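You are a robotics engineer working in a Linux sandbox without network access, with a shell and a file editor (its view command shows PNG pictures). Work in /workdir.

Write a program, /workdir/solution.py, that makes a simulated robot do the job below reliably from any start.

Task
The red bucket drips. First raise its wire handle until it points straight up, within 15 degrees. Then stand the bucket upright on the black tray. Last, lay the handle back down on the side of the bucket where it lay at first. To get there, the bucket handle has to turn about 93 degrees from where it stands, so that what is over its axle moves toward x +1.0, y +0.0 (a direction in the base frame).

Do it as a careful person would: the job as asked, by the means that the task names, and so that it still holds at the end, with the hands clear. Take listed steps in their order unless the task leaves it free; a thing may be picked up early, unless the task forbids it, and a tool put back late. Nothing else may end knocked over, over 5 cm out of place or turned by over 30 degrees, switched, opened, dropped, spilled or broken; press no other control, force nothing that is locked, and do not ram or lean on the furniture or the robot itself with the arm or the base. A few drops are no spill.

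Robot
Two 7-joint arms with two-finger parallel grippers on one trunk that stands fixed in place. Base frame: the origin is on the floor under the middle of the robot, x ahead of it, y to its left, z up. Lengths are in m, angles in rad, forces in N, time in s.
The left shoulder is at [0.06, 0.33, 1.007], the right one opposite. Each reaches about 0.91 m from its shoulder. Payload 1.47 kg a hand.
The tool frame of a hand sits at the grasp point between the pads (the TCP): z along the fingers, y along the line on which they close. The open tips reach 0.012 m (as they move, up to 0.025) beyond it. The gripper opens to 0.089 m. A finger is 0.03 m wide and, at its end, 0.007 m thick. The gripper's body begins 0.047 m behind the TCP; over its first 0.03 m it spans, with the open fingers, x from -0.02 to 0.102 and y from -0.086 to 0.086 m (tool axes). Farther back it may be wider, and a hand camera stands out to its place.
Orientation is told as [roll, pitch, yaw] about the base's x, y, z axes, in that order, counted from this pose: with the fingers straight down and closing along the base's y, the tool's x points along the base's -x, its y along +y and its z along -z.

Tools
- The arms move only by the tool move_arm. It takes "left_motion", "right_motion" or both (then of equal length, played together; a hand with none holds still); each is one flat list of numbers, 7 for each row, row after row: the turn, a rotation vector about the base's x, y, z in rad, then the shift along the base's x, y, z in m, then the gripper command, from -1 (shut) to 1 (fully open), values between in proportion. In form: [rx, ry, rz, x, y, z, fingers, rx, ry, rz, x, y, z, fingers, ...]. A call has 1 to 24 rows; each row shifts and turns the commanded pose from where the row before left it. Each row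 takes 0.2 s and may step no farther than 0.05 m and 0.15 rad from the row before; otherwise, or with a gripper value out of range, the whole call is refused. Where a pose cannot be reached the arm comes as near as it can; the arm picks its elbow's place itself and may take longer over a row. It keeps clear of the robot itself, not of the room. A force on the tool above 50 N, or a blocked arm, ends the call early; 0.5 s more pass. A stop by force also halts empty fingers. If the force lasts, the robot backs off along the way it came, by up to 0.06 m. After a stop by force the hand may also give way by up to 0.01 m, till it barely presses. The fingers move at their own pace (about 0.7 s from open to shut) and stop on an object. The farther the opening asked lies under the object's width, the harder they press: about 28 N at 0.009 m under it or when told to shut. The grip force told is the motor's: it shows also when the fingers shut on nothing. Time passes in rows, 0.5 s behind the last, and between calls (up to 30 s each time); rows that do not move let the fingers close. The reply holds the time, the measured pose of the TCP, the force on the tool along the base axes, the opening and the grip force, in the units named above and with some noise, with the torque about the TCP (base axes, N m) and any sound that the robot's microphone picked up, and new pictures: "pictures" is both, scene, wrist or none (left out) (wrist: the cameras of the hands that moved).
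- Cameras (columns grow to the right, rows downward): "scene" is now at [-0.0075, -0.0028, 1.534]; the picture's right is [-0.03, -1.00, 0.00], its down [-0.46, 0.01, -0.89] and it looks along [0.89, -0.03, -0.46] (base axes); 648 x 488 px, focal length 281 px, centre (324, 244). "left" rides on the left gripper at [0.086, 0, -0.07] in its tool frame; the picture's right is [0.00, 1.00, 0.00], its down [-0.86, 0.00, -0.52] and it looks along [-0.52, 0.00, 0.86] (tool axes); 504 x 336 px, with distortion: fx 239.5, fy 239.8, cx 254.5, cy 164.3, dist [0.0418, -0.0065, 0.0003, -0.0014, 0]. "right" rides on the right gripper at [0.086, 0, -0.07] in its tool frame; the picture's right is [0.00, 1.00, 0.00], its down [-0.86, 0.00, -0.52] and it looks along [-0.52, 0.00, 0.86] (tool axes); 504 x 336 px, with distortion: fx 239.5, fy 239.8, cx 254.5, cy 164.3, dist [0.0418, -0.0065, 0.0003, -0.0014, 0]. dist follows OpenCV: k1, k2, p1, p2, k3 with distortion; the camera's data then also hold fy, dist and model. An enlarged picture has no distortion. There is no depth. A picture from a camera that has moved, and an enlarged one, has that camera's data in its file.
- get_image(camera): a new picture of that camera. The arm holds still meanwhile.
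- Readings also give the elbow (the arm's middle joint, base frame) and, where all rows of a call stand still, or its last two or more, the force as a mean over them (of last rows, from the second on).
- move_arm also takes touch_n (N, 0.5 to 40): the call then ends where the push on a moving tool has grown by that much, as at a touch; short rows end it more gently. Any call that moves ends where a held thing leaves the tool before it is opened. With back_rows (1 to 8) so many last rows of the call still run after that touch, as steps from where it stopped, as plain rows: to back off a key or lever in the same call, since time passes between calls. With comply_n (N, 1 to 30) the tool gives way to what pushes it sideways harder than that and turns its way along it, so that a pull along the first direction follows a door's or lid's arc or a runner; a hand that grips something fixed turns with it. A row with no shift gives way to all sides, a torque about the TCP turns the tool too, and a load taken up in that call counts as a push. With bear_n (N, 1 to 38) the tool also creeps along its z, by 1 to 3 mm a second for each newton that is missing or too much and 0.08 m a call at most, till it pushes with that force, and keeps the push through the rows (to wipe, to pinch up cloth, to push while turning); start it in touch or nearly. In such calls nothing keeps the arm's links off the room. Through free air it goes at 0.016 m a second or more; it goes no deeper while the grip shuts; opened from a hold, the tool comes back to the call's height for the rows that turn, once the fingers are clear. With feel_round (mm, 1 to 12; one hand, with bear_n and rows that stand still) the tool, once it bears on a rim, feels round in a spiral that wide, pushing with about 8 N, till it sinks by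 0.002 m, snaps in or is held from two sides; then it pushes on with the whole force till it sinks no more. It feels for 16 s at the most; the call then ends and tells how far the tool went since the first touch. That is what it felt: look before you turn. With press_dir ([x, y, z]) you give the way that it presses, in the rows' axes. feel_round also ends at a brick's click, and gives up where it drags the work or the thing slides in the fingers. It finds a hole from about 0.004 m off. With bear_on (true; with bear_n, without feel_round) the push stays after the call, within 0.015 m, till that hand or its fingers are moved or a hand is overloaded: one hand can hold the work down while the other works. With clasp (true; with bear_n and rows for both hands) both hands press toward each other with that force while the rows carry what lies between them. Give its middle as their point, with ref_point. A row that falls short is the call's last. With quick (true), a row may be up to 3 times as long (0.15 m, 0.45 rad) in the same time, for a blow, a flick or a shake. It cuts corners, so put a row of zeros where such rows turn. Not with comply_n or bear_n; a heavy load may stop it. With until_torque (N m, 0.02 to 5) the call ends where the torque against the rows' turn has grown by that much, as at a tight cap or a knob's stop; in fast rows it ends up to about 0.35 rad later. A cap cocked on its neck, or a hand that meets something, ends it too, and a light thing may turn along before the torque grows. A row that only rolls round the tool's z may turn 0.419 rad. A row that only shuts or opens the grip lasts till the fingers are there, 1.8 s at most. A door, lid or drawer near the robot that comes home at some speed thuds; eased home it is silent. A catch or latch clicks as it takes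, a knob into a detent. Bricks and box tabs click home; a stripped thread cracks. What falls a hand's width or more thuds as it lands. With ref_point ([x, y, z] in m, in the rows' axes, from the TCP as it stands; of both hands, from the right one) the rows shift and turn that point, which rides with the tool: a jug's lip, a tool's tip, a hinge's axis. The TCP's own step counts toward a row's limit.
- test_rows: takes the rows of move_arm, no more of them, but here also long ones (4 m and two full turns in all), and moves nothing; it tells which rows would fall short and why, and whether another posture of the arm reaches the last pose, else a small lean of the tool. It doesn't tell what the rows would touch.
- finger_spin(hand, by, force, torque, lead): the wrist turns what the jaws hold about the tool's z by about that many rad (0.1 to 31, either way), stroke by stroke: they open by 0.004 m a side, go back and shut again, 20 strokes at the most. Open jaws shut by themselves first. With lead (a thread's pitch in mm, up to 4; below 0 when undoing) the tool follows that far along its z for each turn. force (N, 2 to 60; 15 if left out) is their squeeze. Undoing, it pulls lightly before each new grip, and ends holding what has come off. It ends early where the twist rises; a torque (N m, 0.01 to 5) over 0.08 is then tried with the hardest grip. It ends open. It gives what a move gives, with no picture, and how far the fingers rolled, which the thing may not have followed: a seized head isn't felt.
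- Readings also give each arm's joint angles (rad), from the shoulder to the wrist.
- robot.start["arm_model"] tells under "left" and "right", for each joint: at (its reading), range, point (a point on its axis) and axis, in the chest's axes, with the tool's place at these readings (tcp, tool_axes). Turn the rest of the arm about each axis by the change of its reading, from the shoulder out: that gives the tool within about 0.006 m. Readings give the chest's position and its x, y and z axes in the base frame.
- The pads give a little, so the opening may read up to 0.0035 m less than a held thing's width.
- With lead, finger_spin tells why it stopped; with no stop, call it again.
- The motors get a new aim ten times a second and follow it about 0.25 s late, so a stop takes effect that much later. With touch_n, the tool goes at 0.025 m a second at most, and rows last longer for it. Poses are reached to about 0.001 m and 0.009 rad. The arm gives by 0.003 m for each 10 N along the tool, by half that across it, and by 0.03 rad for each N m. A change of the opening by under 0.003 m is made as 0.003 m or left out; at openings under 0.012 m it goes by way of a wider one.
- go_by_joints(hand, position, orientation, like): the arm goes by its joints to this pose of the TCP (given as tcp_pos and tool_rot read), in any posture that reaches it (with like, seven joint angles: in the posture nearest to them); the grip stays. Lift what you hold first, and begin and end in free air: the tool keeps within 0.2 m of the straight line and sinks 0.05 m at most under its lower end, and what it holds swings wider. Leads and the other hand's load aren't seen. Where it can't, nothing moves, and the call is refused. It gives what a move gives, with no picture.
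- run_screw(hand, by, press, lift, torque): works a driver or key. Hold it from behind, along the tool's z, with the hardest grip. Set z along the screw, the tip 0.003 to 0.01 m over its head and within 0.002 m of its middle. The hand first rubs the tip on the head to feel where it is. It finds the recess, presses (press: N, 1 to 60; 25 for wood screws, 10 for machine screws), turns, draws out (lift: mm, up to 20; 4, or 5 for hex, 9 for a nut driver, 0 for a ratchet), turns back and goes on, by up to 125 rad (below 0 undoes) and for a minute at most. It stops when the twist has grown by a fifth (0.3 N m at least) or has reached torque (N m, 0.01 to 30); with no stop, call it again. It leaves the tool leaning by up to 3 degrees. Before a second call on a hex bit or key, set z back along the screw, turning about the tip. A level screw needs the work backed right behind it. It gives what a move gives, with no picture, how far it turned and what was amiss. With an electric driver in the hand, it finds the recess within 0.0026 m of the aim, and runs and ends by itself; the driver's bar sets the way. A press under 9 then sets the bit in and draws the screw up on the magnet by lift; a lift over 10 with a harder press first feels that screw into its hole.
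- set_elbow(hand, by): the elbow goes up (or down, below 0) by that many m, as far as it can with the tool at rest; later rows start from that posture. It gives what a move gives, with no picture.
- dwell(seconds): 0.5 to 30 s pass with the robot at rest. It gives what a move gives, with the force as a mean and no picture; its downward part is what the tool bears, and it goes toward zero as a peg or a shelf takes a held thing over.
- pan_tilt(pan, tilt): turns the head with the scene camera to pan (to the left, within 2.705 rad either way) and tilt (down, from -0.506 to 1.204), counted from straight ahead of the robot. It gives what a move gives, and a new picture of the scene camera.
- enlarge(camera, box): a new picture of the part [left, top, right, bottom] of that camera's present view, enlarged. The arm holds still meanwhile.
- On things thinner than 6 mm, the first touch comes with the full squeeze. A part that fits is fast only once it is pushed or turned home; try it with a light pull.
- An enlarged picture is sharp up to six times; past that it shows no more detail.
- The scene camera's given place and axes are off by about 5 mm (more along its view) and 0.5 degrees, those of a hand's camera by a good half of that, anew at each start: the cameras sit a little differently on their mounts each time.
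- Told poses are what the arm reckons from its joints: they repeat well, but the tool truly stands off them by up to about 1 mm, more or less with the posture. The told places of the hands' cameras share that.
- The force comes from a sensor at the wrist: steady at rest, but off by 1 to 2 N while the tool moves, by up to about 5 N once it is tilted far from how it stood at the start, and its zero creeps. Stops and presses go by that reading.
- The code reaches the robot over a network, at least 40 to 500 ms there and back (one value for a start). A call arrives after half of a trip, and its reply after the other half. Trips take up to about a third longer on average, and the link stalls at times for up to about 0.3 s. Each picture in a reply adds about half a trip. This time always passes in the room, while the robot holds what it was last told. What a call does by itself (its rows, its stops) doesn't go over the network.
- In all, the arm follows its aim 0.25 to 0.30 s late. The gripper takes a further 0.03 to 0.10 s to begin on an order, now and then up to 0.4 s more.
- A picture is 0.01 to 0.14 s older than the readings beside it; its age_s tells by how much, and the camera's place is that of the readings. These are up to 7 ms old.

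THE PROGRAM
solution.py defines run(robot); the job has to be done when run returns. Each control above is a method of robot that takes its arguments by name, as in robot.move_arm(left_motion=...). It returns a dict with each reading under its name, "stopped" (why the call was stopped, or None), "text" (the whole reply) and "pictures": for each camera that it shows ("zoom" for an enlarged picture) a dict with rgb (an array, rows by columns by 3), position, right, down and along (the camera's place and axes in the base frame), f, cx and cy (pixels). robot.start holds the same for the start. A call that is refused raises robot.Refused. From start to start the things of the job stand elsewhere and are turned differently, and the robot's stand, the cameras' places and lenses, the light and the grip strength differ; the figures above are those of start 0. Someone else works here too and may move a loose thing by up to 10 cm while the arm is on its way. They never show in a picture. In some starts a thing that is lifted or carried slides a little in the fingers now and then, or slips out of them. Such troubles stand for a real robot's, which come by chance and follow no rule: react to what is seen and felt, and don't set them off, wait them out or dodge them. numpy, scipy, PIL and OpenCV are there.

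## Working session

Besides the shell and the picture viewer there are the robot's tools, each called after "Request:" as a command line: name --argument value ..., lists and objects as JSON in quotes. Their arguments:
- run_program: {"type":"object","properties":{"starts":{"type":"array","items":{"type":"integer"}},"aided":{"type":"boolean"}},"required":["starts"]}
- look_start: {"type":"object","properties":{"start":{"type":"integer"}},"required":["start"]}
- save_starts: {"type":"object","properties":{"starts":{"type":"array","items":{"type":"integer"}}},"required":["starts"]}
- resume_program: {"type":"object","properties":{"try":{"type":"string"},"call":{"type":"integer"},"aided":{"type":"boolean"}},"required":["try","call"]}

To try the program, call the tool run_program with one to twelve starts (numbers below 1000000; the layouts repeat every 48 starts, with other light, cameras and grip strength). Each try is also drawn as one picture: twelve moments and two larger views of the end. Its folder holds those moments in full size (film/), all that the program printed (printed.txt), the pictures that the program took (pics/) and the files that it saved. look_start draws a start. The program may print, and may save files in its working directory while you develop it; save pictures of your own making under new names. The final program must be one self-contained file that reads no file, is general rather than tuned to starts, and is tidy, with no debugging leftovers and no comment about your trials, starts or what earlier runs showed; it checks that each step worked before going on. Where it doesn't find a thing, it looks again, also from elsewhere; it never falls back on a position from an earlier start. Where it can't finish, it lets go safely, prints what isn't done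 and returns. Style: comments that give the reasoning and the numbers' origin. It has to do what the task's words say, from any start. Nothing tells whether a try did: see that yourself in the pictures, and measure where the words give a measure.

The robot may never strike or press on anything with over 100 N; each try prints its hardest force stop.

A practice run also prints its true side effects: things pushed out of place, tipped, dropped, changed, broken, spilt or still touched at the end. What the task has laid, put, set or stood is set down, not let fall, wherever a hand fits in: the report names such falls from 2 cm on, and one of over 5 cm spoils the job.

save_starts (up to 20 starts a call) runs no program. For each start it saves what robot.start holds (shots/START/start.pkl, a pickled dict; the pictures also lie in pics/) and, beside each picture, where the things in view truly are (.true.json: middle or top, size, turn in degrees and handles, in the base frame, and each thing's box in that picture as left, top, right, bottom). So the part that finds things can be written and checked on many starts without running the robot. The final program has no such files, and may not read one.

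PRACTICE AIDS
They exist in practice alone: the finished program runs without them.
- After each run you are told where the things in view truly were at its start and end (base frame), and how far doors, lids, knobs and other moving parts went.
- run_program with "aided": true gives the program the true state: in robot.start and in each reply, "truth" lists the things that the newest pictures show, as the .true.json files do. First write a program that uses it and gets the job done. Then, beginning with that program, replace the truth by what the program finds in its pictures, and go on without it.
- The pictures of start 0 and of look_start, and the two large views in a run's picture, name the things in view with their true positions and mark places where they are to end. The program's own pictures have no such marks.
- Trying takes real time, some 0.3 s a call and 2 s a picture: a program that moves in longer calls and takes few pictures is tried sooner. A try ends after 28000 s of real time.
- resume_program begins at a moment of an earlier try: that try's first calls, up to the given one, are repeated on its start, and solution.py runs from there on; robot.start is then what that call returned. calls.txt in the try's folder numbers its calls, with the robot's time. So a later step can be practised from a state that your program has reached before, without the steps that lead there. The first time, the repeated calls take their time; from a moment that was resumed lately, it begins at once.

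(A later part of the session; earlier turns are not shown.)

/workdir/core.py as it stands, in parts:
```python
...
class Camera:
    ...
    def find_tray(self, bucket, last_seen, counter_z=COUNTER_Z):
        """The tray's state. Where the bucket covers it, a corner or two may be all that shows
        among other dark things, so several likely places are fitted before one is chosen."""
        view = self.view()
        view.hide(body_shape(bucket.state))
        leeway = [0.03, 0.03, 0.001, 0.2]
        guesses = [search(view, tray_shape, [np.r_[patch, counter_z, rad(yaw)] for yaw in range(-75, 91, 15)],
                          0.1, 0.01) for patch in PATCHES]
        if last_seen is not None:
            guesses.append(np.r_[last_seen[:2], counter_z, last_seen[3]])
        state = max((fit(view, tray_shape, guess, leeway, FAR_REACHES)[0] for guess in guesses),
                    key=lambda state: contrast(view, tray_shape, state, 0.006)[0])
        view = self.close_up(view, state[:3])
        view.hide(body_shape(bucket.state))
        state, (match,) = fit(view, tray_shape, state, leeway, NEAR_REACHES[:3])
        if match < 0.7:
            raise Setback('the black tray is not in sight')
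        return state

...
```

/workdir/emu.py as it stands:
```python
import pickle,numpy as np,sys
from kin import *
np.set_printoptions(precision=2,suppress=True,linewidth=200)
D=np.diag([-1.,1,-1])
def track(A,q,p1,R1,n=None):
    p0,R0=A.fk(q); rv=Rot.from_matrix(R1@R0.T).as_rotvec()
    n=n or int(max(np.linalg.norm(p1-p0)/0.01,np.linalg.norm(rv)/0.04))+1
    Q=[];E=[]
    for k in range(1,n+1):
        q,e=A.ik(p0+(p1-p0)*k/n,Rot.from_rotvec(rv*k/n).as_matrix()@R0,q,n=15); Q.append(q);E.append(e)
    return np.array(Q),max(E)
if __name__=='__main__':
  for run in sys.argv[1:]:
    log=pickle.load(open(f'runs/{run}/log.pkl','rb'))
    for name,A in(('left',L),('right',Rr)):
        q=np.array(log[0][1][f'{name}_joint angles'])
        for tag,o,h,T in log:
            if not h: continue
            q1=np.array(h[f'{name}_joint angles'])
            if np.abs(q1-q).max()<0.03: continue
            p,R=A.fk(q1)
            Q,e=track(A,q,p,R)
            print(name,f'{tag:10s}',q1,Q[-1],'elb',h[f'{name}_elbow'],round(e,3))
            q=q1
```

View /workdir/v/fail.png

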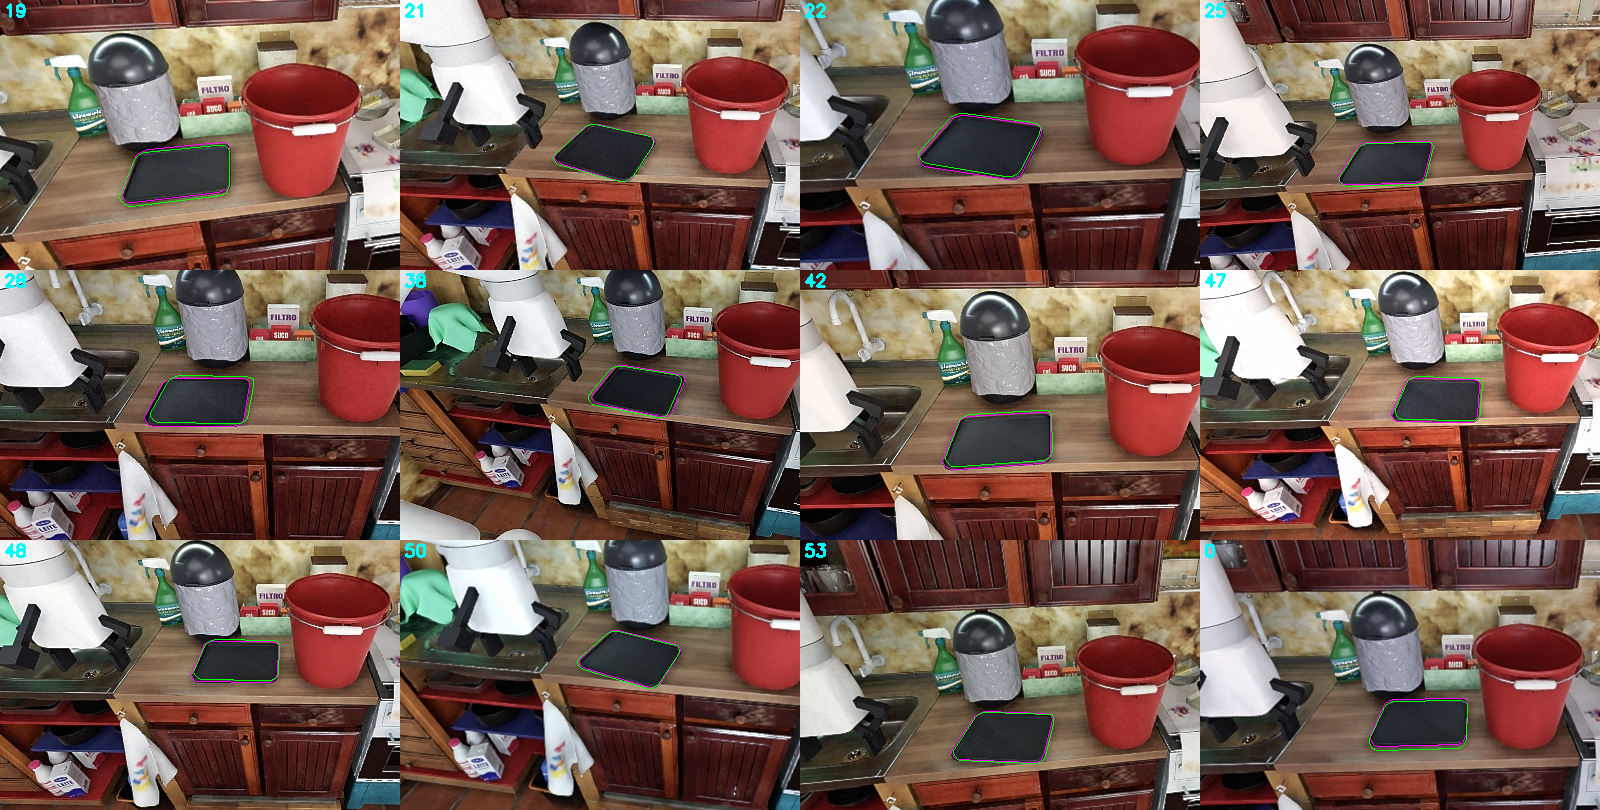

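```bash
cd /workdir && for r in runs/016* runs/017*; do echo -n "$r: "; grep tray_shape $r/trace.txt | sed 's/.* m \[\(.*\)\].*/\1/' | head -12 | tr '\n' ' '; echo; done; cat t_false.py | head -40; cat t_tray2.py | head -40
```

```text
runs/016_start10: 0.88 0.88 0.3 0.32 1.0 0.98 0.48 0.83 0.8 
runs/016_start20: 0.97 0.97 1.0 1.0 0.94 0.92 
runs/016_start36: 0.95 0.95 0.31 0.27 0.3 
runs/017_start106: 0.97 0.97 0.98 0.98 0.96 0.96 
runs/017_start113: 0.96 0.96 1.0 0.99 0.94 0.94 
runs/017_start116: 0.96 0.97 1.0 1.0 0.9 0.94 
runs/017_start122: 1.0 1.0 1.0 1.0 0.96 0.97 
runs/017_start127: 0.98 0.98 0.97 0.99 0.99 0.99 
runs/017_start132: 0.87 0.88 1.0 1.0 0.92 0.92 
exec(open('t_off.py').read().split('E=[]')[0])
f0=core.fit; M={}
def fit(view,shape,guess,leeway,reaches):
    st,m=f0(view,shape,guess,leeway,reaches)
    if reaches is not FAR_REACHES: M.setdefault(shape.__name__,[]).append(m)
    return st,m
core.fit=fit
for n in range(0,60,2):
    S,T=shot(n); p=S['pictures']['scene']; v=View(p); b=Bucket(true_state(T))
    def paint(parts,col=None):
        q=dict(p); im=q['rgb'].copy(); m=np.zeros(im.shape[:2],np.uint8)
        for pts,_,_ in parts: cv2.fillConvexPoly(m,cv2.convexHull(v.project(pts).round().astype(np.int32)),1)
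        m=cv2.dilate(m,np.ones((9,9) if col is None else (7,7)))
        if col: im[m>0]=col
        else: im=cv2.inpaint(im,m,3,cv2.INPAINT_TELEA)
        q['rgb']=im; return Camera(Fake(q),'scene')
    try: paint(tray_shape(true_tray(T))).find_tray(b)
    except Setback: pass
    try: paint(bucket_shape(b.state)).find_body()
    except Setback: pass
print({k:np.round(np.max(m,0),2).tolist() for k,m in M.items()}); M.clear()
for n in range(0,60,2):
    S,T=shot(n); p=S['pictures']['scene']; v=View(p); b=Bucket(true_state(T))
    try: paint(grip_shape(b.state),(170,40,40)).find_bucket()
    except Setback: pass
print(np.round(sorted(m[0] for m in M['bucket_shape'])[-8:],2).tolist())
from t_tray import *
import time
def test2(picture,tray,bucket):
    v=View(picture); v.hide(body_shape(bucket)); out=[]
    for p in PATCHES:
        S,N,G=sums(v,tray_shape,[np.r_[p,COUNTER_Z,rad(y)] for y in range(-75,91,15)],.1,.01)
        g=G[np.unravel_index((S/(N+30)).argmax(),S.shape)]
        st,(m,)=fit(v,tray_shape,g,[0.03,0.03,0.001,0.2],FAR_REACHES)
        S,N,G=sums(v,tray_shape,[st],0,.006)
        out.append((np.linalg.norm(st[:2]-tray[:2])<.03,m,(S/(N+30))[0,0],(S/(N+10))[0,0]))
    out=np.array(out); t=out[:,0]>0
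    if not t.any(): return [0]*6
    return np.r_[out[t,1:].max(0),out[~t,1:].max(0)]
def one(n):
    S,T=shot(n); t=T['serving tray']; tray=np.array(t['centre']); o=[]
    for d,z in(((-.035,0),LIFT),((-.05,-.03),LIFT),((-.003,0),TRAY_HEIGHT)):
        o.append(test2(S['pictures']['scene'],tray,np.r_[tray[:2]+d,COUNTER_Z+AXLE_HEIGHT+z,0,0,0,0]))
    return o
if __name__=='__main__':
    np.set_printoptions(precision=2,suppress=True,linewidth=200)
    for r in ('016_start10','016_start20','016_start36'):
        for k,(name,w,o,T) in enumerate(load(r)[:110]):
            if name=='get_image' and 'find_tray' in w and 'scene' in o['pictures']:
                t0=time.time()
                print(r,k,w,np.array(test2(pic(o),np.array(T['serving tray']['centre']),np.r_[T['bucket handle']['pivot'],0,0,0,0])),round(time.time()-t0,1))
    R=np.array(Pool().map(one,range(48)))
    Q=R[...,:3]/(R[...,3:]+1e-9)
    print((Q<1).sum(0)); print(Q.min(0)); print(np.median(Q,0))
```

```bash
cd /workdir && sed -i 's/        if match < 0.7:/        if match < 0.65:/' core.py && cat core.py wrap.py > solution.py && python3 fake.py | tail -5
```

```text
((0.69, -0.3), 0, (0.66, 0.2), 0)       raise r sv0.096 lim0.21q3 e  0 dq0.15 elx 0.10 q1end-1.66 | carry l sv0.008 lim0.00q4 e181 dq0.46 elx 0.19 q1end-1.02 | lay l sv0.025 lim0.00q1 e259 dq2.72 elx-1.00 q1end-1.32 | ['Setback: the left hand fell short of its goal.', 'While letting go, the left hand fell short of its goal.', 'While letting go, the left hand fell short of its goal.', 'Setback: the left hand fell short of its goal.', 'While letting go, the left hand fell short of its goal.', 'While letting go, the left hand fell short of its goal.']
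((0.55, -0.1), 0, (0.66, 0.2), 0)       raise r sv0.104 lim0.11q3 e  0 dq0.16 elx 0.14 q1end-1.40 | carry l sv0.091 lim0.20q3 e  0 dq0.35 elx 0.27 q1end-1.78 | lay l sv0.108 lim0.21q3 e  0 dq0.17 elx 0.12 q1end-1.58 | 
((0.63, 0.01), 0, (0.66, 0.3), 0)       raise l sv0.033 lim0.19q3 e  0 dq0.25 elx 0.12 q1end-1.51 | carry l sv0.080 lim0.23q2 e  0 dq0.13 elx 0.23 q1end-1.89 | lay l sv0.106 lim0.22q3 e  0 dq0.20 elx 0.12 q1end-1.68 | 
((0.63, -0.25), 0, (0.63, -0.01), 0)    raise r sv0.085 lim0.17q3 e  0 dq0.17 elx 0.10 q1end-1.60 | carry r sv0.130 lim0.19q3 e  0 dq0.12 elx 0.21 q1end-1.50 | lay r sv0.018 lim0.15q3 e  0 dq0.38 elx 0.16 q1end-1.43 | 
((0.68, -0.1), 0, (0.67, 0.42), 0)      raise r sv0.063 lim0.20q3 e  0 dq0.18 elx 0.11 q1end-1.62 | carry l sv0.076 lim0.21q3 e  0 dq0.14 elx 0.33 q1end-2.01 | lay l sv0.104 lim0.18q2 e  0 dq0.14 elx 0.13 q1end-1.80 | 
```

Request:
run_program --starts '[96,98,109,119,133,143,164,139]' --aided true

```text
start 96: the program ran to its end; ended at 190 s after 124 calls; force stops 0; side effects: none; picture: runs/018_start96/film.png
truly, at the start (base frame, m): bucket handle middle [0.511, -0.128, 1.186], turned to 93.0 degrees (shut 93.0, open -93.0); bucket middle [0.644, -0.132, 1.08], turned -92.0 degrees; serving tray middle [0.659, 0.165, 0.955], turned -90.0 degrees; igniter button middle [0.495, -0.312, 0.887], slid to -0.0 (shut 0.0, open 0.004); flowered tea towel loop middle [0.501, 0.52, 0.868], turned -90.0 degrees; bicycle tea towel middle [0.644, -0.49, 0.961], its own corners [[0.487, -0.312, 0.869], [0.487, -0.669, 0.867], [0.853, -0.665, 0.977], [0.855, -0.309, 0.977]], 85% lying open; butter dish middle [0.675, -0.465, 0.989], turned -65.0 degrees
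truly, at the end (base frame, m): bucket handle middle [0.527, 0.168, 1.2], turned to 93.0 degrees (shut 93.0, open -93.0); bucket middle [0.66, 0.163, 1.094], turned -92.0 degrees; serving tray middle [0.659, 0.165, 0.955], turned -90.0 degrees; fourth wall cupboard door middle [0.725, 0.295, 1.592], turned to 0.0 degrees (shut 0.0, open 100.0)
truly, parts that move: bucket handle turns from 93 (shut) to -93 (open) degrees: 93 at the start, 1.6 to 93 on the way, 93 at the end; igniter button slides from 0 (shut) to 4 (open) mm: -0 at the start, -0 to -0 on the way, -0 at the end; fourth wall cupboard door turns from 0 (shut) to 100 (open) degrees: 0 at the start, 0 to 0 on the way, 0 at the end; fifth wall cupboard door turns from 0 (shut) to 100 (open) degrees: 0 at the start, 0 to 0 on the way, 0 at the end; right counter drawer slides from 0 (shut) to 328 (open) mm: 0 at the start, 0 to 0 on the way, 0 at the end; salt box lid turns from 0 (shut) to 85 (open) degrees: -0 at the start, -0 to -0 on the way, -0 at the end; counter bin lid turns from 0 (shut) to 80 (open) degrees: -0 at the start, -0 to -0 on the way, -0 at the end; left counter drawer slides from 0 (shut) to 328 (open) mm: 0 at the start, 0 to 0 on the way, 0 at the end
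The handle is at 93 degrees; the bucket leans by 1 and is off the tray.
The handle is at 1 degrees; the bucket leans by 1 and is off the tray.
The handle is at 1 degrees; the bucket leans by 1 and is on the tray.
The handle is at 93 degrees; the bucket leans by 1 and is on the tray.
Done.

start 98: the program ran to its end; ended at 160 s after 101 calls; force stops 0; side effects: none; picture: runs/018_start98/film.png
truly, at the start (base frame, m): bucket handle middle [0.547, -0.15, 1.186], turned to 93.0 degrees (shut 93.0, open -93.0); bucket middle [0.68, -0.15, 1.08], turned -90.0 degrees; serving tray middle [0.665, 0.266, 0.955], turned -105.0 degrees; igniter button middle [0.545, -0.312, 0.887], slid to -0.0 (shut 0.0, open 0.004)
truly, at the end (base frame, m): bucket handle middle [0.509, 0.251, 1.203], turned to 93.0 degrees (shut 93.0, open -93.0); bucket middle [0.636, 0.252, 1.09], turned -90.0 degrees; serving tray middle [0.664, 0.266, 0.955], turned -105.0 degrees
truly, parts that move: bucket handle turns from 93 (shut) to -93 (open) degrees: 93 at the start, 1.5 to 93 on the way, 93 at the end; igniter button slides from 0 (shut) to 4 (open) mm: -0 at the start, -0 to -0 on the way, -0 at the end; fifth wall cupboard door turns from 0 (shut) to 100 (open) degrees: 0 at the start, 0 to 0 on the way, 0 at the end; right counter drawer slides from 0 (shut) to 328 (open) mm: 0 at the start, 0 to 0 on the way, 0 at the end; salt box lid turns from 0 (shut) to 85 (open) degrees: -0 at the start, -0 to -0 on the way, -0 at the end; counter bin lid turns from 0 (shut) to 80 (open) degrees: -0 at the start, -0 to -0 on the way, -0 at the end; fourth wall cupboard door turns from 0 (shut) to 100 (open) degrees: 0 at the start, 0 to 0 on the way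, 0 at the end; left counter drawer slides from 0 (shut) to 328 (open) mm: 0 at the start, 0 to 0 on the way, 0 at the end
The handle is at 93 degrees; the bucket leans by 0 and is off the tray.
The handle is at 2 degrees; the bucket leans by 1 and is off the tray.
The handle is at 7 degrees; the bucket leans by 3 and is on the tray.
The handle is at 93 degrees; the bucket leans by 3 and is on the tray.
Done.

start 109: the program ran to its end; ended at 154 s after 100 calls; force stops 0; side effects: none; picture: runs/018_start109/film.png
truly, at the start (base frame, m): bucket handle middle [0.547, -0.2, 1.186], turned to 93.0 degrees (shut 93.0, open -93.0); bucket middle [0.68, -0.2, 1.08], turned -90.0 degrees; serving tray middle [0.641, 0.118, 0.955], turned -98.0 degrees; igniter button middle [0.545, -0.362, 0.887], slid to -0.0 (shut 0.0, open 0.004); flowered tea towel loop middle [0.551, 0.47, 0.868], turned -90.0 degrees
truly, at the end (base frame, m): bucket handle middle [0.506, 0.121, 1.2], turned to 93.0 degrees (shut 93.0, open -93.0); bucket middle [0.638, 0.12, 1.094], turned -90.0 degrees; serving tray middle [0.641, 0.118, 0.955], turned -98.0 degrees
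truly, parts that move: bucket handle turns from 93 (shut) to -93 (open) degrees: 93 at the start, 1.4 to 93 on the way, 93 at the end; igniter button slides from 0 (shut) to 4 (open) mm: -0 at the start, -0 to -0 on the way, -0 at the end; fifth wall cupboard door turns from 0 (shut) to 100 (open) degrees: 0 at the start, 0 to 0 on the way, 0 at the end; right counter drawer slides from 0 (shut) to 328 (open) mm: 0 at the start, 0 to 0 on the way, 0 at the end; salt box lid turns from 0 (shut) to 85 (open) degrees: -0 at the start, -0 to -0 on the way, -0 at the end; counter bin lid turns from 0 (shut) to 80 (open) degrees: -0 at the start, -0 to -0 on the way, -0 at the end; fourth wall cupboard door turns from 0 (shut) to 100 (open) degrees: 0 at the start, 0 to 0 on the way, 0 at the end
The handle is at 93 degrees; the bucket leans by 0 and is off the tray.
The handle is at 3 degrees; the bucket leans by 0 and is off the tray.
The handle is at 1 degrees; the bucket leans by 0 and is on the tray.
The handle is at 93 degrees; the bucket leans by 0 and is on the tray.
Done.

start 119: the program ran to its end; ended at 211 s after 144 calls; force stops 0; side effects: none; picture: runs/018_start119/film.png
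truly, at the start (base frame, m): bucket handle middle [0.485, -0.098, 1.186], turned to 93.0 degrees (shut 93.0, open -93.0); bucket middle [0.617, -0.112, 1.08], turned -96.0 degrees; serving tray middle [0.621, 0.209, 0.955], turned -85.0 degrees; igniter button middle [0.495, -0.312, 0.887], slid to -0.0 (shut 0.0, open 0.004); flowered tea towel loop middle [0.501, 0.52, 0.868], turned -90.0 degrees; bicycle tea towel middle [0.644, -0.49, 0.961], its own corners [[0.487, -0.312, 0.869], [0.487, -0.669, 0.867], [0.853, -0.665, 0.977], [0.855, -0.309, 0.977]], 85% lying open; butter dish middle [0.675, -0.465, 0.989], turned -65.0 degrees
truly, at the end (base frame, m): bucket handle middle [0.487, 0.213, 1.2], turned to 93.0 degrees (shut 93.0, open -93.0); bucket middle [0.619, 0.199, 1.094], turned -96.0 degrees; serving tray middle [0.621, 0.209, 0.955], turned -85.0 degrees; fourth wall cupboard door middle [0.725, 0.295, 1.592], turned to 0.0 degrees (shut 0.0, open 100.0)
truly, parts that move: bucket handle turns from 93 (shut) to -93 (open) degrees: 93 at the start, -1.1 to 93 on the way, 93 at the end; igniter button slides from 0 (shut) to 4 (open) mm: -0 at the start, -0 to -0 on the way, -0 at the end; fourth wall cupboard door turns from 0 (shut) to 100 (open) degrees: 0 at the start, 0 to 0 on the way, 0 at the end; fifth wall cupboard door turns from 0 (shut) to 100 (open) degrees: 0 at the start, 0 to 0 on the way, 0 at the end; right counter drawer slides from 0 (shut) to 328 (open) mm: 0 at the start, 0 to 0 on the way, 0 at the end; salt box lid turns from 0 (shut) to 85 (open) degrees: -0 at the start, -0 to -0 on the way, -0 at the end; counter bin lid turns from 0 (shut) to 80 (open) degrees: -0 at the start, -0 to -0 on the way, -0 at the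 end; left counter drawer slides from 0 (shut) to 328 (open) mm: 0 at the start, 0 to 0 on the way, 0 at the end
The handle is at 93 degrees; the bucket leans by 0 and is off the tray.
The handle is at 2 degrees; the bucket leans by 0 and is off the tray.
Setback: the bucket or its handle is not where it should be.
The handle is at 2 degrees; the bucket leans by 0 and is off the tray.
Setback: the bucket or its handle is not where it should be.
The handle is at 2 degrees; the bucket leans by 0 and is off the tray.
Setback: the bucket or its handle is not where it should be.
The handle is at 2 degrees; the bucket leans by 0 and is off the tray.
The handle is at -3 degrees; the bucket leans by 0 and is on the tray.
The handle is at 93 degrees; the bucket leans by 0 and is on the tray.
Done.

start 133: the program ran to its end; ended at 124 s after 97 calls; force stops 0; side effects: none; picture: runs/018_start133/film.png
truly, at the start (base frame, m): bucket handle middle [0.447, -0.1, 1.186], turned to 93.0 degrees (shut 93.0, open -93.0); bucket middle [0.58, -0.1, 1.08], turned -90.0 degrees; serving tray middle [0.585, 0.251, 0.955], turned -92.0 degrees; igniter button middle [0.445, -0.262, 0.887], slid to -0.0 (shut 0.0, open 0.004); butter dish middle [0.625, -0.415, 0.989], turned -65.0 degrees; bicycle tea towel middle [0.594, -0.44, 0.961], its own corners [[0.437, -0.262, 0.869], [0.437, -0.619, 0.867], [0.803, -0.615, 0.977], [0.805, -0.259, 0.977]], 85% lying open; counter bin lid middle [0.757, 0.345, 1.238], turned to -0.0 degrees (shut 0.0, open 80.0); cooker lid middle [0.675, -0.446, 0.974], turned to -0.0 degrees (shut 0.0, open 91.0)
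truly, at the end (base frame, m): bucket handle middle [0.448, 0.23, 1.2], turned to 93.0 degrees (shut 93.0, open -93.0); bucket middle [0.581, 0.23, 1.094], turned -90.0 degrees; serving tray middle [0.585, 0.251, 0.955], turned -92.0 degrees; fourth wall cupboard door middle [0.675, 0.345, 1.592], turned to 0.0 degrees (shut 0.0, open 100.0); counter bin lid middle [0.757, 0.345, 1.238], turned to -0.0 degrees (shut 0.0, open 80.0)
truly, parts that move: bucket handle turns from 93 (shut) to -93 (open) degrees: 93 at the start, 0.8 to 93 on the way, 93 at the end; igniter button slides from 0 (shut) to 4 (open) mm: -0 at the start, -0 to -0 on the way, -0 at the end; counter bin lid turns from 0 (shut) to 80 (open) degrees: -0 at the start, -0 to -0 on the way, -0 at the end; cooker lid turns from 0 (shut) to 91 (open) degrees: -0 at the start, -0 to -0 on the way, -0 at the end; fourth wall cupboard door turns from 0 (shut) to 100 (open) degrees: 0 at the start, 0 to 0 on the way, 0 at the end; fifth wall cupboard door turns from 0 (shut) to 100 (open) degrees: 0 at the start, 0 to 0 on the way, 0 at the end; right counter drawer slides from 0 (shut) to 328 (open) mm: 0 at the start, 0 to 0 on the way, 0 at the end; salt box lid turns from 0 (shut) to 85 (open) degrees: -0 at the start, -0 to -0 on the way, -0 at the end
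The handle is at 93 degrees; the bucket leans by 0 and is off the tray.
The handle is at 2 degrees; the bucket leans by 1 and is off the tray.
The handle is at -0 degrees; the bucket leans by 0 and is on the tray.
The handle is at 93 degrees; the bucket leans by 0 and is on the tray.
Done.

start 143: the program ran to its end; ended at 127 s after 100 calls; force stops 0; side effects: none; picture: runs/018_start143/film.png
truly, at the start (base frame, m): bucket handle middle [0.497, -0.2, 1.186], turned to 93.0 degrees (shut 93.0, open -93.0); bucket middle [0.63, -0.2, 1.08], turned -90.0 degrees; serving tray middle [0.592, 0.132, 0.955], turned 87.0 degrees; igniter button middle [0.495, -0.362, 0.887], slid to -0.0 (shut 0.0, open 0.004); flowered tea towel loop middle [0.501, 0.47, 0.868], turned -90.0 degrees
truly, at the end (base frame, m): bucket handle middle [0.458, 0.132, 1.2], turned to 93.0 degrees (shut 93.0, open -93.0); bucket middle [0.591, 0.132, 1.094], turned -90.0 degrees; serving tray middle [0.592, 0.132, 0.955], turned 87.0 degrees; fourth wall cupboard door middle [0.725, 0.245, 1.592], turned to 0.0 degrees (shut 0.0, open 100.0)
truly, parts that move: bucket handle turns from 93 (shut) to -93 (open) degrees: 93 at the start, 1.1 to 93 on the way, 93 at the end; igniter button slides from 0 (shut) to 4 (open) mm: -0 at the start, -0 to -0 on the way, -0 at the end; fourth wall cupboard door turns from 0 (shut) to 100 (open) degrees: 0 at the start, 0 to 0 on the way, 0 at the end; fifth wall cupboard door turns from 0 (shut) to 100 (open) degrees: 0 at the start, 0 to 0 on the way, 0 at the end; right counter drawer slides from 0 (shut) to 328 (open) mm: 0 at the start, 0 to 0 on the way, 0 at the end; salt box lid turns from 0 (shut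) to 85 (open) degrees: -0 at the start, -0 to -0 on the way, -0 at the end; counter bin lid turns from 0 (shut) to 80 (open) degrees: -0 at the start, -0 to -0 on the way, -0 at the end
The handle is at 93 degrees; the bucket leans by 0 and is off the tray.
The handle is at 2 degrees; the bucket leans by 0 and is off the tray.
The handle is at 1 degrees; the bucket leans by 0 and is on the tray.
The handle is at 93 degrees; the bucket leans by 0 and is on the tray.
Done.

start 164: the program ran to its end; ended at 175 s after 128 calls; force stops 0; side effects: none; picture: runs/018_start164/film.png
truly, at the start (base frame, m): bucket handle middle [0.497, -0.15, 1.186], turned to 93.0 degrees (shut 93.0, open -93.0); bucket middle [0.63, -0.15, 1.08], turned -90.0 degrees; serving tray middle [0.63, 0.308, 0.955], turned -96.0 degrees; igniter button middle [0.495, -0.312, 0.887], slid to -0.0 (shut 0.0, open 0.004); flowered tea towel loop middle [0.501, 0.52, 0.868], turned -90.0 degrees; bicycle tea towel middle [0.644, -0.49, 0.961], its own corners [[0.487, -0.312, 0.869], [0.487, -0.669, 0.867], [0.853, -0.665, 0.977], [0.855, -0.309, 0.977]], 85% lying open; butter dish middle [0.675, -0.465, 0.989], turned -65.0 degrees
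truly, at the end (base frame, m): bucket handle middle [0.473, 0.296, 1.204], turned to 93.0 degrees (shut 93.0, open -93.0); bucket middle [0.6, 0.295, 1.091], turned -91.0 degrees; serving tray middle [0.63, 0.308, 0.955], turned -96.0 degrees; fourth wall cupboard door middle [0.725, 0.295, 1.592], turned to 0.0 degrees (shut 0.0, open 100.0)
truly, parts that move: bucket handle turns from 93 (shut) to -93 (open) degrees: 93 at the start, 1.5 to 93 on the way, 93 at the end; igniter button slides from 0 (shut) to 4 (open) mm: -0 at the start, -0 to -0 on the way, -0 at the end; fourth wall cupboard door turns from 0 (shut) to 100 (open) degrees: 0 at the start, 0 to 0 on the way, 0 at the end; fifth wall cupboard door turns from 0 (shut) to 100 (open) degrees: 0 at the start, 0 to 0 on the way, 0 at the end; right counter drawer slides from 0 (shut) to 328 (open) mm: 0 at the start, 0 to 0 on the way, 0 at the end; salt box lid turns from 0 (shut) to 85 (open) degrees: -0 at the start, -0 to -0 on the way, -0 at the end; counter bin lid turns from 0 (shut) to 80 (open) degrees: -0 at the start, -0 to -0 on the way, -0 at the end; spray bottle trigger turns from 0 (shut) to 20 (open) degrees: -0 at the start, -0 to -0 on the way, -0 at the end
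The handle is at 93 degrees; the bucket leans by 0 and is off the tray.
The handle is at 2 degrees; the bucket leans by 1 and is off the tray.
The handle is at 6 degrees; the bucket leans by 1 and is on the tray.
Setback: the bucket or its handle is not where it should be.
The handle is at 0 degrees; the bucket leans by 1 and is on the tray.
The handle is at 93 degrees; the bucket leans by 3 and is on the tray.
Done.

start 139: the program ran to its end; ended at 165 s after 109 calls; force stops 0; side effects: none; picture: runs/018_start139/film.png
truly, at the start (base frame, m): bucket handle middle [0.547, -0.15, 1.186], turned to 93.0 degrees (shut 93.0, open -93.0); bucket middle [0.68, -0.15, 1.08], turned -90.0 degrees; serving tray middle [0.668, 0.279, 0.955], turned -88.0 degrees; igniter button middle [0.545, -0.312, 0.887], slid to -0.0 (shut 0.0, open 0.004)
truly, at the end (base frame, m): bucket handle middle [0.511, 0.297, 1.204], turned to 93.0 degrees (shut 93.0, open -93.0); bucket middle [0.637, 0.298, 1.091], turned -89.0 degrees; serving tray middle [0.668, 0.279, 0.955], turned -88.0 degrees
truly, parts that move: bucket handle turns from 93 (shut) to -93 (open) degrees: 93 at the start, 1.9 to 93 on the way, 93 at the end; igniter button slides from 0 (shut) to 4 (open) mm: -0 at the start, -0 to -0 on the way, -0 at the end; fifth wall cupboard door turns from 0 (shut) to 100 (open) degrees: 0 at the start, 0 to 0 on the way, 0 at the end; right counter drawer slides from 0 (shut) to 328 (open) mm: 0 at the start, 0 to 0 on the way, 0 at the end; salt box lid turns from 0 (shut) to 85 (open) degrees: -0 at the start, -0 to -0 on the way, -0 at the end; counter bin lid turns from 0 (shut) to 80 (open) degrees: -0 at the start, -0 to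 -0 on the way, -0 at the end; fourth wall cupboard door turns from 0 (shut) to 100 (open) degrees: 0 at the start, 0 to 0 on the way, 0 at the end; spray bottle trigger turns from 0 (shut) to 20 (open) degrees: -0 at the start, -0 to -0 on the way, -0 at the end
The handle is at 93 degrees; the bucket leans by 0 and is off the tray.
The handle is at 3 degrees; the bucket leans by 0 and is off the tray.
The handle is at 4 degrees; the bucket leans by 2 and is on the tray.
The handle is at 93 degrees; the bucket leans by 3 and is on the tray.
Done.
```

```bash
cd /workdir && grep -n "fit#.*look" runs/018_start119/trace.txt | cut -c1-230; echo; grep "fit#" runs/018_start96/trace.txt | sed -n 12,40p | cut -c1-200
```

```text
17:   fit#18 raise_handle/look bucket_shape [ 618.  -113.8 1191.4   -6.4    0.1    0.1   92.7] m [0.99, 0.79, 0.76] err [ 1.  -1.8 -1.6 -0.4  0.1  0.1 -0.3] griperr [ 1.1 -0.9 -0.7] true swing 93.0
19:   fit#20 raise_handle/look bucket_shape [ 617.8 -112.7 1190.9   -5.9    0.3    0.3   92.7] m [0.97, 0.56, 0.5] err [ 0.8 -0.7 -2.1  0.1  0.3  0.3 -0.4] griperr [ 0.7 -0.8 -0.3] true swing 93.0
21:   fit#22 raise_handle/look bucket_shape [ 618.9 -113.2 1190.1   -6.2    0.5    0.6   67. ] m [0.93, 0.84, 0.26] err [ 0.9 -1.2 -2.9 -0.2  0.5  0.6  0.1] griperr [ 1.6 -1.3 -1.5] true swing 66.9
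23:   fit#24 raise_handle/straighten/look bucket_shape [ 618.7 -112.8 1191.    -5.8    0.7    0.3    8.4] m [0.92, 0.82, 0.0] err [ 0.7 -0.8 -2.   0.2  0.7  0.3 -0.2] griperr [ 1.9 -2.6 -1.8] true swing 8.6
36:   fit#39 carry/look bucket_shape [ 620.8 -110.8 1194.1   -5.4    0.2    0.1    2.8] m [0.34, 0.95, 0.0] err [2.8 1.2 1.1 0.6 0.2 0.1 0.8] griperr [1.  0.7 1.1] true swing 2.0
48:   fit#53 carry/look bucket_shape [ 620.7 -110.6 1194.2   -5.6    0.3    0.1    2.7] m [0.3, 0.95, 0.0] err [2.7 1.4 1.2 0.4 0.3 0.1 0.7] griperr [1.1 0.9 1.1] true swing 2.0
60:   fit#67 carry/look bucket_shape [ 620.9 -110.8 1194.1   -5.4    0.2    0.1    2.8] m [0.38, 0.95, 0.0] err [2.9 1.2 1.1 0.6 0.2 0.1 0.8] griperr [1.1 0.8 1. ] true swing 2.0
72:   fit#81 carry/look bucket_shape [ 621.3 -110.9 1193.9   -5.4    0.2    0.1    2.8] m [0.48, 0.95, 0.0] err [3.3 1.1 0.9 0.6 0.2 0.1 0.8] griperr [1.5 0.7 0.9] true swing 2.0
76:   fit#85 carry/look bucket_shape [ 620.4 -112.6 1218.8   -5.8    0.4   -0.1    3.7] m [0.69, 1.0, 0.0] err [ 2.4 -0.6  0.8  0.2  0.4 -0.1  2.1] griperr [-3.1 -1.2  0.5] true swing 1.6
97:   fit#112 carry/straighten/look bucket_shape [ 622.1  198.9 1207.9   -5.5    0.9   -0.     3.6] m [0.89, 0.97, 0.0] err [ 3.1 -0.1  0.9  0.5  0.9 -0.   2.4] griperr [-3.  -1.8  0.6] true swing 1.2 foot [-2.9 -9.8] tilt 0
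109:   fit#126 lay_handle/look bucket_shape [ 621.3  201.3 1207.2   -5.4    0.4   -0.3   -1.1] m [0.8, 0.83, 0.0] err [ 2.3  2.3  0.2  0.6  0.4 -0.3 -0. ] griperr [1.7 1.4 0.2] true swing -1.1 foot [-2.9 -9.8] tilt 0
114:   fit#131 lay_handle/look bucket_shape [ 620.7  202.  1207.8   -5.9    0.5   -0.2   65. ] m [0.97, 0.84, 0.77] err [ 1.7  3.   0.8  0.1  0.5 -0.2  0. ] griperr [1.5 2.4 0.5] true swing 65.0 foot [-2.9 -9.8] tilt 0

   fit#25 survey/find_dome dome_shape [ 863.1  295.6 1188.6] m [0.73]
   fit#28 raise_handle/look bucket_shape [ 645.7 -134.5 1194.5   -1.9   -0.2   -0.6   92.7] m [0.96, 0.85, 0.72] err [ 1.7 -2.5  1.5  0.1 -0.2 -0.6 -0.3] griperr [ 1.8 -2.8  0.6] true swing 93.0
   fit#30 raise_handle/look bucket_shape [ 645.7 -134.5 1193.9   -1.8    0.1   -0.3   92.7] m [0.99, 0.59, 0.62] err [ 1.7 -2.5  0.9  0.2  0.1 -0.3 -0.3] griperr [ 1.7 -3.   0.7] true swing 93.0
   fit#32 raise_handle/look bucket_shape [ 646.7 -134.2 1191.5   -1.7    0.4    0.3   66.1] m [0.99, 0.82, 0.72] err [ 1.7 -2.2 -1.5  0.3  0.4  0.3  0.1] griperr [ 1.9 -3.3 -1. ] true swing 66.0
   fit#34 raise_handle/straighten/look bucket_shape [ 646.4 -133.3 1192.    -1.5    0.6    0.1    7. ] m [0.96, 0.85, 0.0] err [ 1.4 -1.3 -1.   0.5  0.6  0.1 -0.1] griperr [ 1.8 -2.9 -1. ] true swing 
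   fit#44 survey/find_bucket/find_body body_shape [ 648.7 -133.7 1209.7   -0.    -0.7   -0.3    0. ] m [0.86, 0.92] err [ 3.7 -1.7 16.7  2.  -0.7 -0.3 -1.8] griperr [ 7.5 -0.2 16.7] true swing 1.8
   fit#44 survey/find_bucket bucket_shape [ 649.3 -134.2 1209.5    1.8   -0.5   -0.3    2. ] m [0.97, 0.89, 0.89] err [ 4.3 -2.2 16.5  3.8 -0.5 -0.3  0.2] griperr [ 3.1 -1.4 16.5] true swing 1.8
   fit#46 survey/find_tray tray_shape [680.6 162.1 948.4   0.3] m [0.48]
   fit#49 survey/find_bucket/find_body body_shape [ 648.9 -132.1 1211.8    0.    -0.2   -0.2    0. ] m [0.89, 0.95] err [ 3.9 -0.1 18.8  2.  -0.2 -0.2 -1.8] griperr [ 8.   0.3 18.9] true swing 1.8
   fit#49 survey/find_bucket bucket_shape [ 648.7 -132.6 1211.2    1.3   -0.1   -0.5    1.8] m [0.97, 0.89, 0.95] err [ 3.7 -0.6 18.2  3.3 -0.1 -0.5  0. ] griperr [ 2.3 -0.6 18.2] true swing 1.8
   fit#51 survey/find_tray tray_shape [684.7 164.6 948.4   0.1] m [0.48]
   fit#54 survey/find_bucket/find_body body_shape [ 650.6 -133.3 1207.2    0.    -1.     0.     0. ] m [0.87, 0.93] err [ 5.6 -1.3 14.2  2.  -1.   0.  -1.8] griperr [10.3  1.1 14.2] true swing 1.8
   fit#54 survey/find_bucket bucket_shape [ 650.3 -133.9 1207.     3.3   -0.8   -0.2    1.4] m [0.96, 0.89, 0.92] err [ 5.3 -1.9 14.   5.3 -0.8 -0.2 -0.4] griperr [ 5.7 -0.3 14. ] true swing 1.8
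   fit#56 survey/find_tray tray_shape [676.8 163.  948.9   1.6] m [0.68]
   fit#59 carry/look bucket_shape [ 642.1 -133.1 1194.6    2.9   -0.1    0.1    1.5] m [0.76, 0.95, 0.0] err [-2.9 -1.1  1.6  4.9 -0.1  0.1 -0.3] griperr [-1.9 -1.3  1.6] true swing 1.8
   fit#63 carry/look bucket_shape [ 642.6 -132.8 1221.4    1.5    0.     0.3    0.9] m [0.72, 0.9, 0.0] err [-2.4 -0.8  1.4  3.5  0.   0.3 -0.9] griperr [ 0.6 -1.1  1.5] true swing 1.8
   fit#67 carry/way_to_tray/find_body body_shape [ 616.5  143.1 1232.5   -0.1   -0.9   -0.1    0. ] m [0.66, 0.95] err [ 2.5  0.1 13.5  1.9 -0.9 -0.1 -1.8] griperr [ 6.9  2.2 13.5] true swing 1.8 foot
   fit#69 carry/way_to_tray/find_tray tray_shape [663.2 161.5 964.3   0.2] m [0.98]
   fit#73 carry/way_to_tray/find_body body_shape [ 659.3  161.2 1232.6   -0.    -0.6   -0.5    0. ] m [0.74, 0.91] err [ 1.3 -0.8 13.6  2.  -0.6 -0.5 -1.7] griperr [ 4.3  0.7 13.7] true swing 1.7 foot
   fit#75 carry/way_to_tray/find_tray tray_shape [663.8 161.4 964.5   0.4] m [0.99]
   fit#92 carry/straighten/look bucket_shape [ 658.8  162.  1208.4    1.9    0.3    0.1    1.1] m [0.9, 0.97, 0.0] err [-0.2  0.   1.4  3.9  0.3  0.1 -0.6] griperr [ 1.8 -0.9  1.4] true swing 1.7 foot
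   fit#102 survey/find_bucket/find_body body_shape [ 661.3  161.4 1221.4    0.    -0.5   -0.7    0. ] m [0.77, 0.9] err [ 1.3 -1.6 14.4  2.  -0.5 -0.7 -2. ] griperr [ 4.7 -0.4 14.4] true swing 2.0 foo
   fit#102 survey/find_bucket bucket_shape [ 662.5  162.3 1221.1   -1.8   -0.9   -0.3    0.8] m [0.99, 0.68, 0.9] err [ 2.5 -0.7 14.1  0.2 -0.9 -0.3 -1.2] griperr [ 4.8  1.4 14.1] true swing 2.0 foot 
   fit#104 survey/find_tray tray_shape [680.8 162.3 948.1   0.4] m [0.72]
   fit#106 lay_handle/look bucket_shape [ 657.6  160.7 1210.    -2.1   -0.2   -0.4    2.1] m [0.89, 0.87, 0.0] err [-2.4 -2.3  3.  -0.1 -0.2 -0.4  0.1] griperr [-3.8 -1.8  2.9] true swing 2.0 foot [ 1
   fit#111 lay_handle/look bucket_shape [ 658.7  162.4 1207.4   -1.9    0.     0.2   65.2] m [0.96, 0.85, 0.91] err [-0.3 -0.6  0.4  0.1  0.   0.2  0. ] griperr [-0.1 -0.7  0.7] true swing 65.2 foot [
   fit#122 survey/find_bucket/find_body body_shape [ 661.6  161.5 1221.3    0.    -0.5   -0.7    0. ] m [0.77, 0.93] err [  1.6  -1.5  14.3   2.   -0.5  -0.7 -93. ] griperr [144.5  -5.4 166.8] true sw
   fit#122 survey/find_bucket bucket_shape [ 662.6  162.  1220.9   -2.1   -0.7   -0.4   93. ] m [1.0, 0.71, 0.9] err [ 2.6 -1.  13.9 -0.1 -0.7 -0.4  0. ] griperr [ 2.7 -0.7 12.6] true swing 93.0 foot 
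   fit#124 survey/find_tray tray_shape [680.9 162.3 948.1   0.3] m [0.72]
```

```bash
cd /workdir && sed -n '/carry/,$p' runs/018_start164/trace.txt | sed 's/ q \[.*//' | cut -c1-250 | sed -n 8,62p
```

```text
#44 76.3 carry move l tcp [ 567.   242.2 1361.9] F [-1.3  0.3 -4.3] op 20.4
#45 77.6 carry move l tcp [ 567.1  293.3 1362. ] F [-1.2  0.2 -3.8] op 20.4
   fit#48 carry/way_to_tray/find_body body_shape [ 576.8  292.1 1219.4    0.    -0.3   -0.9    0. ] m [0.84, 1.0] err [-0.2  0.1  2.4  0.  -0.3 -0.9 -1.5] griperr [1.4 1.  2.5] true swing 1.5 foot [-51.  -21.5] tilt 0
   fit#50 carry/way_to_tray/find_tray tray_shape [633.3 307.2 951.5  -6.1] m [1.0]
#51 82.2 carry move l tcp [ 595.7  296.2 1362.3] F [-1.1  0.3 -4.3] op 20.0
   fit#54 carry/way_to_tray/find_body body_shape [ 605.5  294.2 1219.5    0.    -0.2   -0.9    0. ] m [0.87, 1.0] err [ 0.5  0.2  2.5  0.  -0.2 -0.9 -1.5] griperr [2.1 0.7 2.5] true swing 1.5 foot [-23.4 -16.5] tilt 0
   fit#56 carry/way_to_tray/find_tray tray_shape [633.4 307.2 951.5  -6.1] m [1.0]
#57 86.2 carry move l tcp [ 596.7  297.8 1362.6] F [-1.3  0.2 -4. ] op 20.4
#58 87.5 carry/set_down dwel l tcp [ 596.6  297.6 1362.5] F [-1.2  0.2 -4.4] op 20.4
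#59 88.6 carry/set_down move l tcp [ 595.9  297.7 1357. ] F [-1.3  0.  -4.1] op 20.4
#60 89.9 carry/set_down dwel l tcp [ 595.8  297.6 1357.1] F [-1.1 -0.3 -4.3] op 20.4
#61 90.8 carry/set_down move l tcp [ 596.1  297.8 1355.5] F [-1.3 -0.1 -4.3] op 20.4
#62 92.1 carry/set_down dwel l tcp [ 596.1  297.8 1355.8] F [-1.3 -0.2 -4.5] op 20.0
#63 93.1 carry/set_down move l tcp [ 596.2  297.6 1353.9] F [-1.3  0.  -4.5] op 20.4
#64 94.4 carry/set_down dwel l tcp [ 596.1  297.6 1354. ] F [-1.3  0.2 -4.2] op 20.4
#65 95.3 carry/set_down move l tcp [ 596.4  297.6 1352.7] F [-1.3  0.3 -4.1] op 20.0
#66 96.6 carry/set_down dwel l tcp [ 596.5  297.5 1352.3] F [-1.5  0.2 -4.2] op 20.0
#67 97.6 carry/set_down move l tcp [ 596.7  297.7 1351.4] F [-1.3  0.2 -4.3] op 20.4
#68 98.9 carry/set_down dwel l tcp [ 596.7  297.7 1351.5] F [-1.2  0.  -4.3] op 20.4
#69 99.9 carry/set_down move l tcp [ 596.   297.4 1349.7] F [-1.1  0.  -3.2] op 20.4
#70 101.2 carry/set_down dwel l tcp [ 596.1  297.4 1349.8] F [-1.3  0.3 -3.8] op 20.4
#71 102.1 carry/set_down move l tcp [ 596.   297.1 1349.3] F [-0.1 -0.8  0. ] op 20.4
#72 103.4 carry/set_down dwel l tcp [ 596.3  297.1 1349.1] F [ 0.2 -1.1  1.3] op 20.0
   fit#73 carry/straighten/look bucket_shape [ 602.9  295.3 1205.9    2.1   -0.1    1.     2.1] m [0.79, 0.97, 0.0] err [-4.1  0.3  1.9  2.1 -0.6 -1.6 -1.8] griperr [-3.6  1.6  1.9] true swing 3.9 foot [-32.6 -14.3] tilt 2
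#74 104.7 carry/straighten move l tcp [ 596.   296.6 1349.1] F [ 0.3 -0.5  0.6] op 20.4
#75 106.3 withdraw move l tcp [ 595.9  296.6 1349. ] F [-1.   0.   0.2] op 50.0
#76 107.6 withdraw/back_out move l tcp [ 565.8  316.  1345.9] F [-1.2  0.3  0. ] op 50.0
#77 109.6 withdraw/back_out move l tcp [ 465.2  312.1 1346.9] F [-1.5  0.3 -0.1] op 50.0
#78 110.8 withdraw/back_out move l tcp [ 465.4  312.2 1380.4] F [-1.1  0.2  0. ] op 50.0
#79 112.5 withdraw/park move l tcp [ 387.8  417.7 1379.8] F [-1.4 -0.2 -0.5] op 50.0
#80 114.0 withdraw/park set_ l tcp [ 388.7  418.9 1380.2] F [-1.1  0.  -0.4] op 50.0
   fit#83 survey/find_bucket/find_body body_shape [ 606.8  295.1 1206.     0.1   -0.     1.1    0. ] m [0.89, 0.99] err [-0.2  0.1  2.   0.1 -0.5 -1.4 -4.1] griperr [6.6 1.4 2. ] true swing 4.1 foot [-32.6 -14.3] tilt 2
   fit#83 survey/find_bucket bucket_shape [ 607.8  295.1 1206.     8.6    0.1    1.5    0.3] m [0.65, 0.82, 0.99] err [ 0.8  0.1  2.   8.6 -0.5 -1.1 -3.8] griperr [7.5 1.1 2. ] true swing 4.1 foot [-32.6 -14.3] tilt 2
   fit#86 survey/find_bucket/find_body body_shape [ 607.1  295.8 1205.8    0.1    0.3    1.1    0. ] m [0.9, 0.99] err [ 0.1  0.8  1.8  0.1 -0.2 -1.4 -4.1] griperr [6.9 1.4 1.8] true swing 4.1 foot [-32.6 -14.3] tilt 2
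   fit#86 survey/find_bucket bucket_shape [ 607.5  296.2 1206.5    3.7    0.     1.5    0.9] m [0.64, 0.92, 0.97] err [ 0.5  1.2  2.5  3.7 -0.5 -1.  -3.2] griperr [6.  2.4 2.6] true swing 4.1 foot [-32.6 -14.3] tilt 2
   fit#89 survey/find_bucket/find_body body_shape [ 606.9  295.  1204.9    0.    -0.2    1.2    0. ] m [0.81, 0.99] err [-0.1 -0.   0.9  0.  -0.7 -1.3 -4.1] griperr [6.9 1.7 0.9] true swing 4.1 foot [-32.6 -14.3] tilt 2
   fit#89 survey/find_bucket bucket_shape [ 606.8  295.1 1205.   -16.    -0.2    1.2   -1.7] m [0.6, 0.54, 0.99] err [ -0.2   0.1   1.  -16.   -0.7  -1.4  -5.8] griperr [10.7  0.7  0.9] true swing 4.1 foot [-32.6 -14.3] tilt 2
#90 123.1 survey move l tcp [ 328.2  198.7 1420.2] F [-0.5  0.3 -0.1] op 50.0
   fit#92 survey/find_bucket/find_body body_shape [ 603.5  295.4 1202.3    0.    -0.6    0.3    0. ] m [0.51, 0.9] err [-3.5  0.4 -1.7  0.  -1.1 -2.3 -4.1] griperr [ 1.2  3.2 -1.6] true swing 4.1 foot [-32.6 -14.3] tilt 2
   fit#92 survey/find_bucket bucket_shape [ 601.2  295.7 1204.9   48.    -0.6    0.3    6. ] m [0.66, 0.35, 0.9] err [-5.8  0.7  0.9 48.  -1.1 -2.3  1.9] griperr [-11.3  -7.9   0.3] true swing 4.1 foot [-32.6 -14.3] tilt 2
   fit#94 survey/find_tray tray_shape [629.9 308.2 948.   -5.6] m [1.0]
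#95 126.9 survey/park move l tcp [ 388.1  418.  1380.3] F [-1.1  0.1 -0.4] op 50.0
#96 128.2 survey/park set_ l tcp [ 388.5  418.3 1380.5] F [-1.2  0.1  0. ] op 50.0
#97 132.6 lay_handle move l tcp [ 549.   237.9 1380. ] F [-0.9  0.6 -0.7] op 50.0
   fit#98 lay_handle/look bucket_shape [ 606.   300.3 1204.9   48.    -0.6    0.6    4.8] m [0.11, 0.62, 0.0] err [-1.   5.3  0.9 48.  -1.1 -2.   0.7] griperr [-3.8 -1.   0.6] true swing 4.1 foot [-32.6 -14.3] tilt 2
#99 134.7 withdraw move l tcp [ 548.9  237.4 1380.6] F [-0.8  0.6 -0.6] op 50.0
#100 136.0 withdraw/back_out move l tcp [ 527.2  214.6 1394.9] F [-0.4  0.7 -0.6] op 50.0
#101 137.8 withdraw/back_out move l tcp [ 460.2  140.7 1396. ] F [-0.6  0.6 -1.1] op 50.0
#102 138.9 withdraw/back_out move l tcp [ 459.8  139.6 1380.7] F [-0.5  0.4 -0.7] op 50.0
#103 142.1 withdraw/park move l tcp [ 388.9  418.6 1380.3] F [-0.9  0.3  0.1] op 50.0
   fit#106 survey/find_bucket/find_body body_shape [ 606.9  295.  1206.     0.1    0.     1.1    0. ] m [0.9, 0.99] err [-0.1 -0.   2.   0.1 -0.5 -1.5 -4.1] griperr [6.5 1.1 2. ] true swing 4.1 foot [-32.6 -14.3] tilt 2
   fit#106 survey/find_bucket bucket_shape [ 607.8  295.  1206.1    8.9    0.1    1.4    0.2] m [0.66, 0.86, 1.0] err [ 0.8 -0.   2.1  8.9 -0.5 -1.1 -3.9] griperr [7.7 1.  2.2] true swing 4.1 foot [-32.6 -14.3] tilt 2
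   fit#108 survey/find_tray tray_shape [636.6 308.6 948.2  -6.1] m [0.93]
#109 148.5 lay_handle move l tcp [ 548.5  284.4 1383.2] F [-1.   0.5 -0.7] op 50.0
   fit#110 lay_handle/look bucket_shape [ 607.4  299.4 1202.1    6.6    0.3    1.2    2.4] m [0.43, 0.69, 0.0] err [ 0.4  4.4 -1.9  6.6 -0.2 -1.3 -1.7] griperr [ 1.3  4.2 -1.8] true swing 4.1 foot [-32.6 -14.3] tilt 2
```

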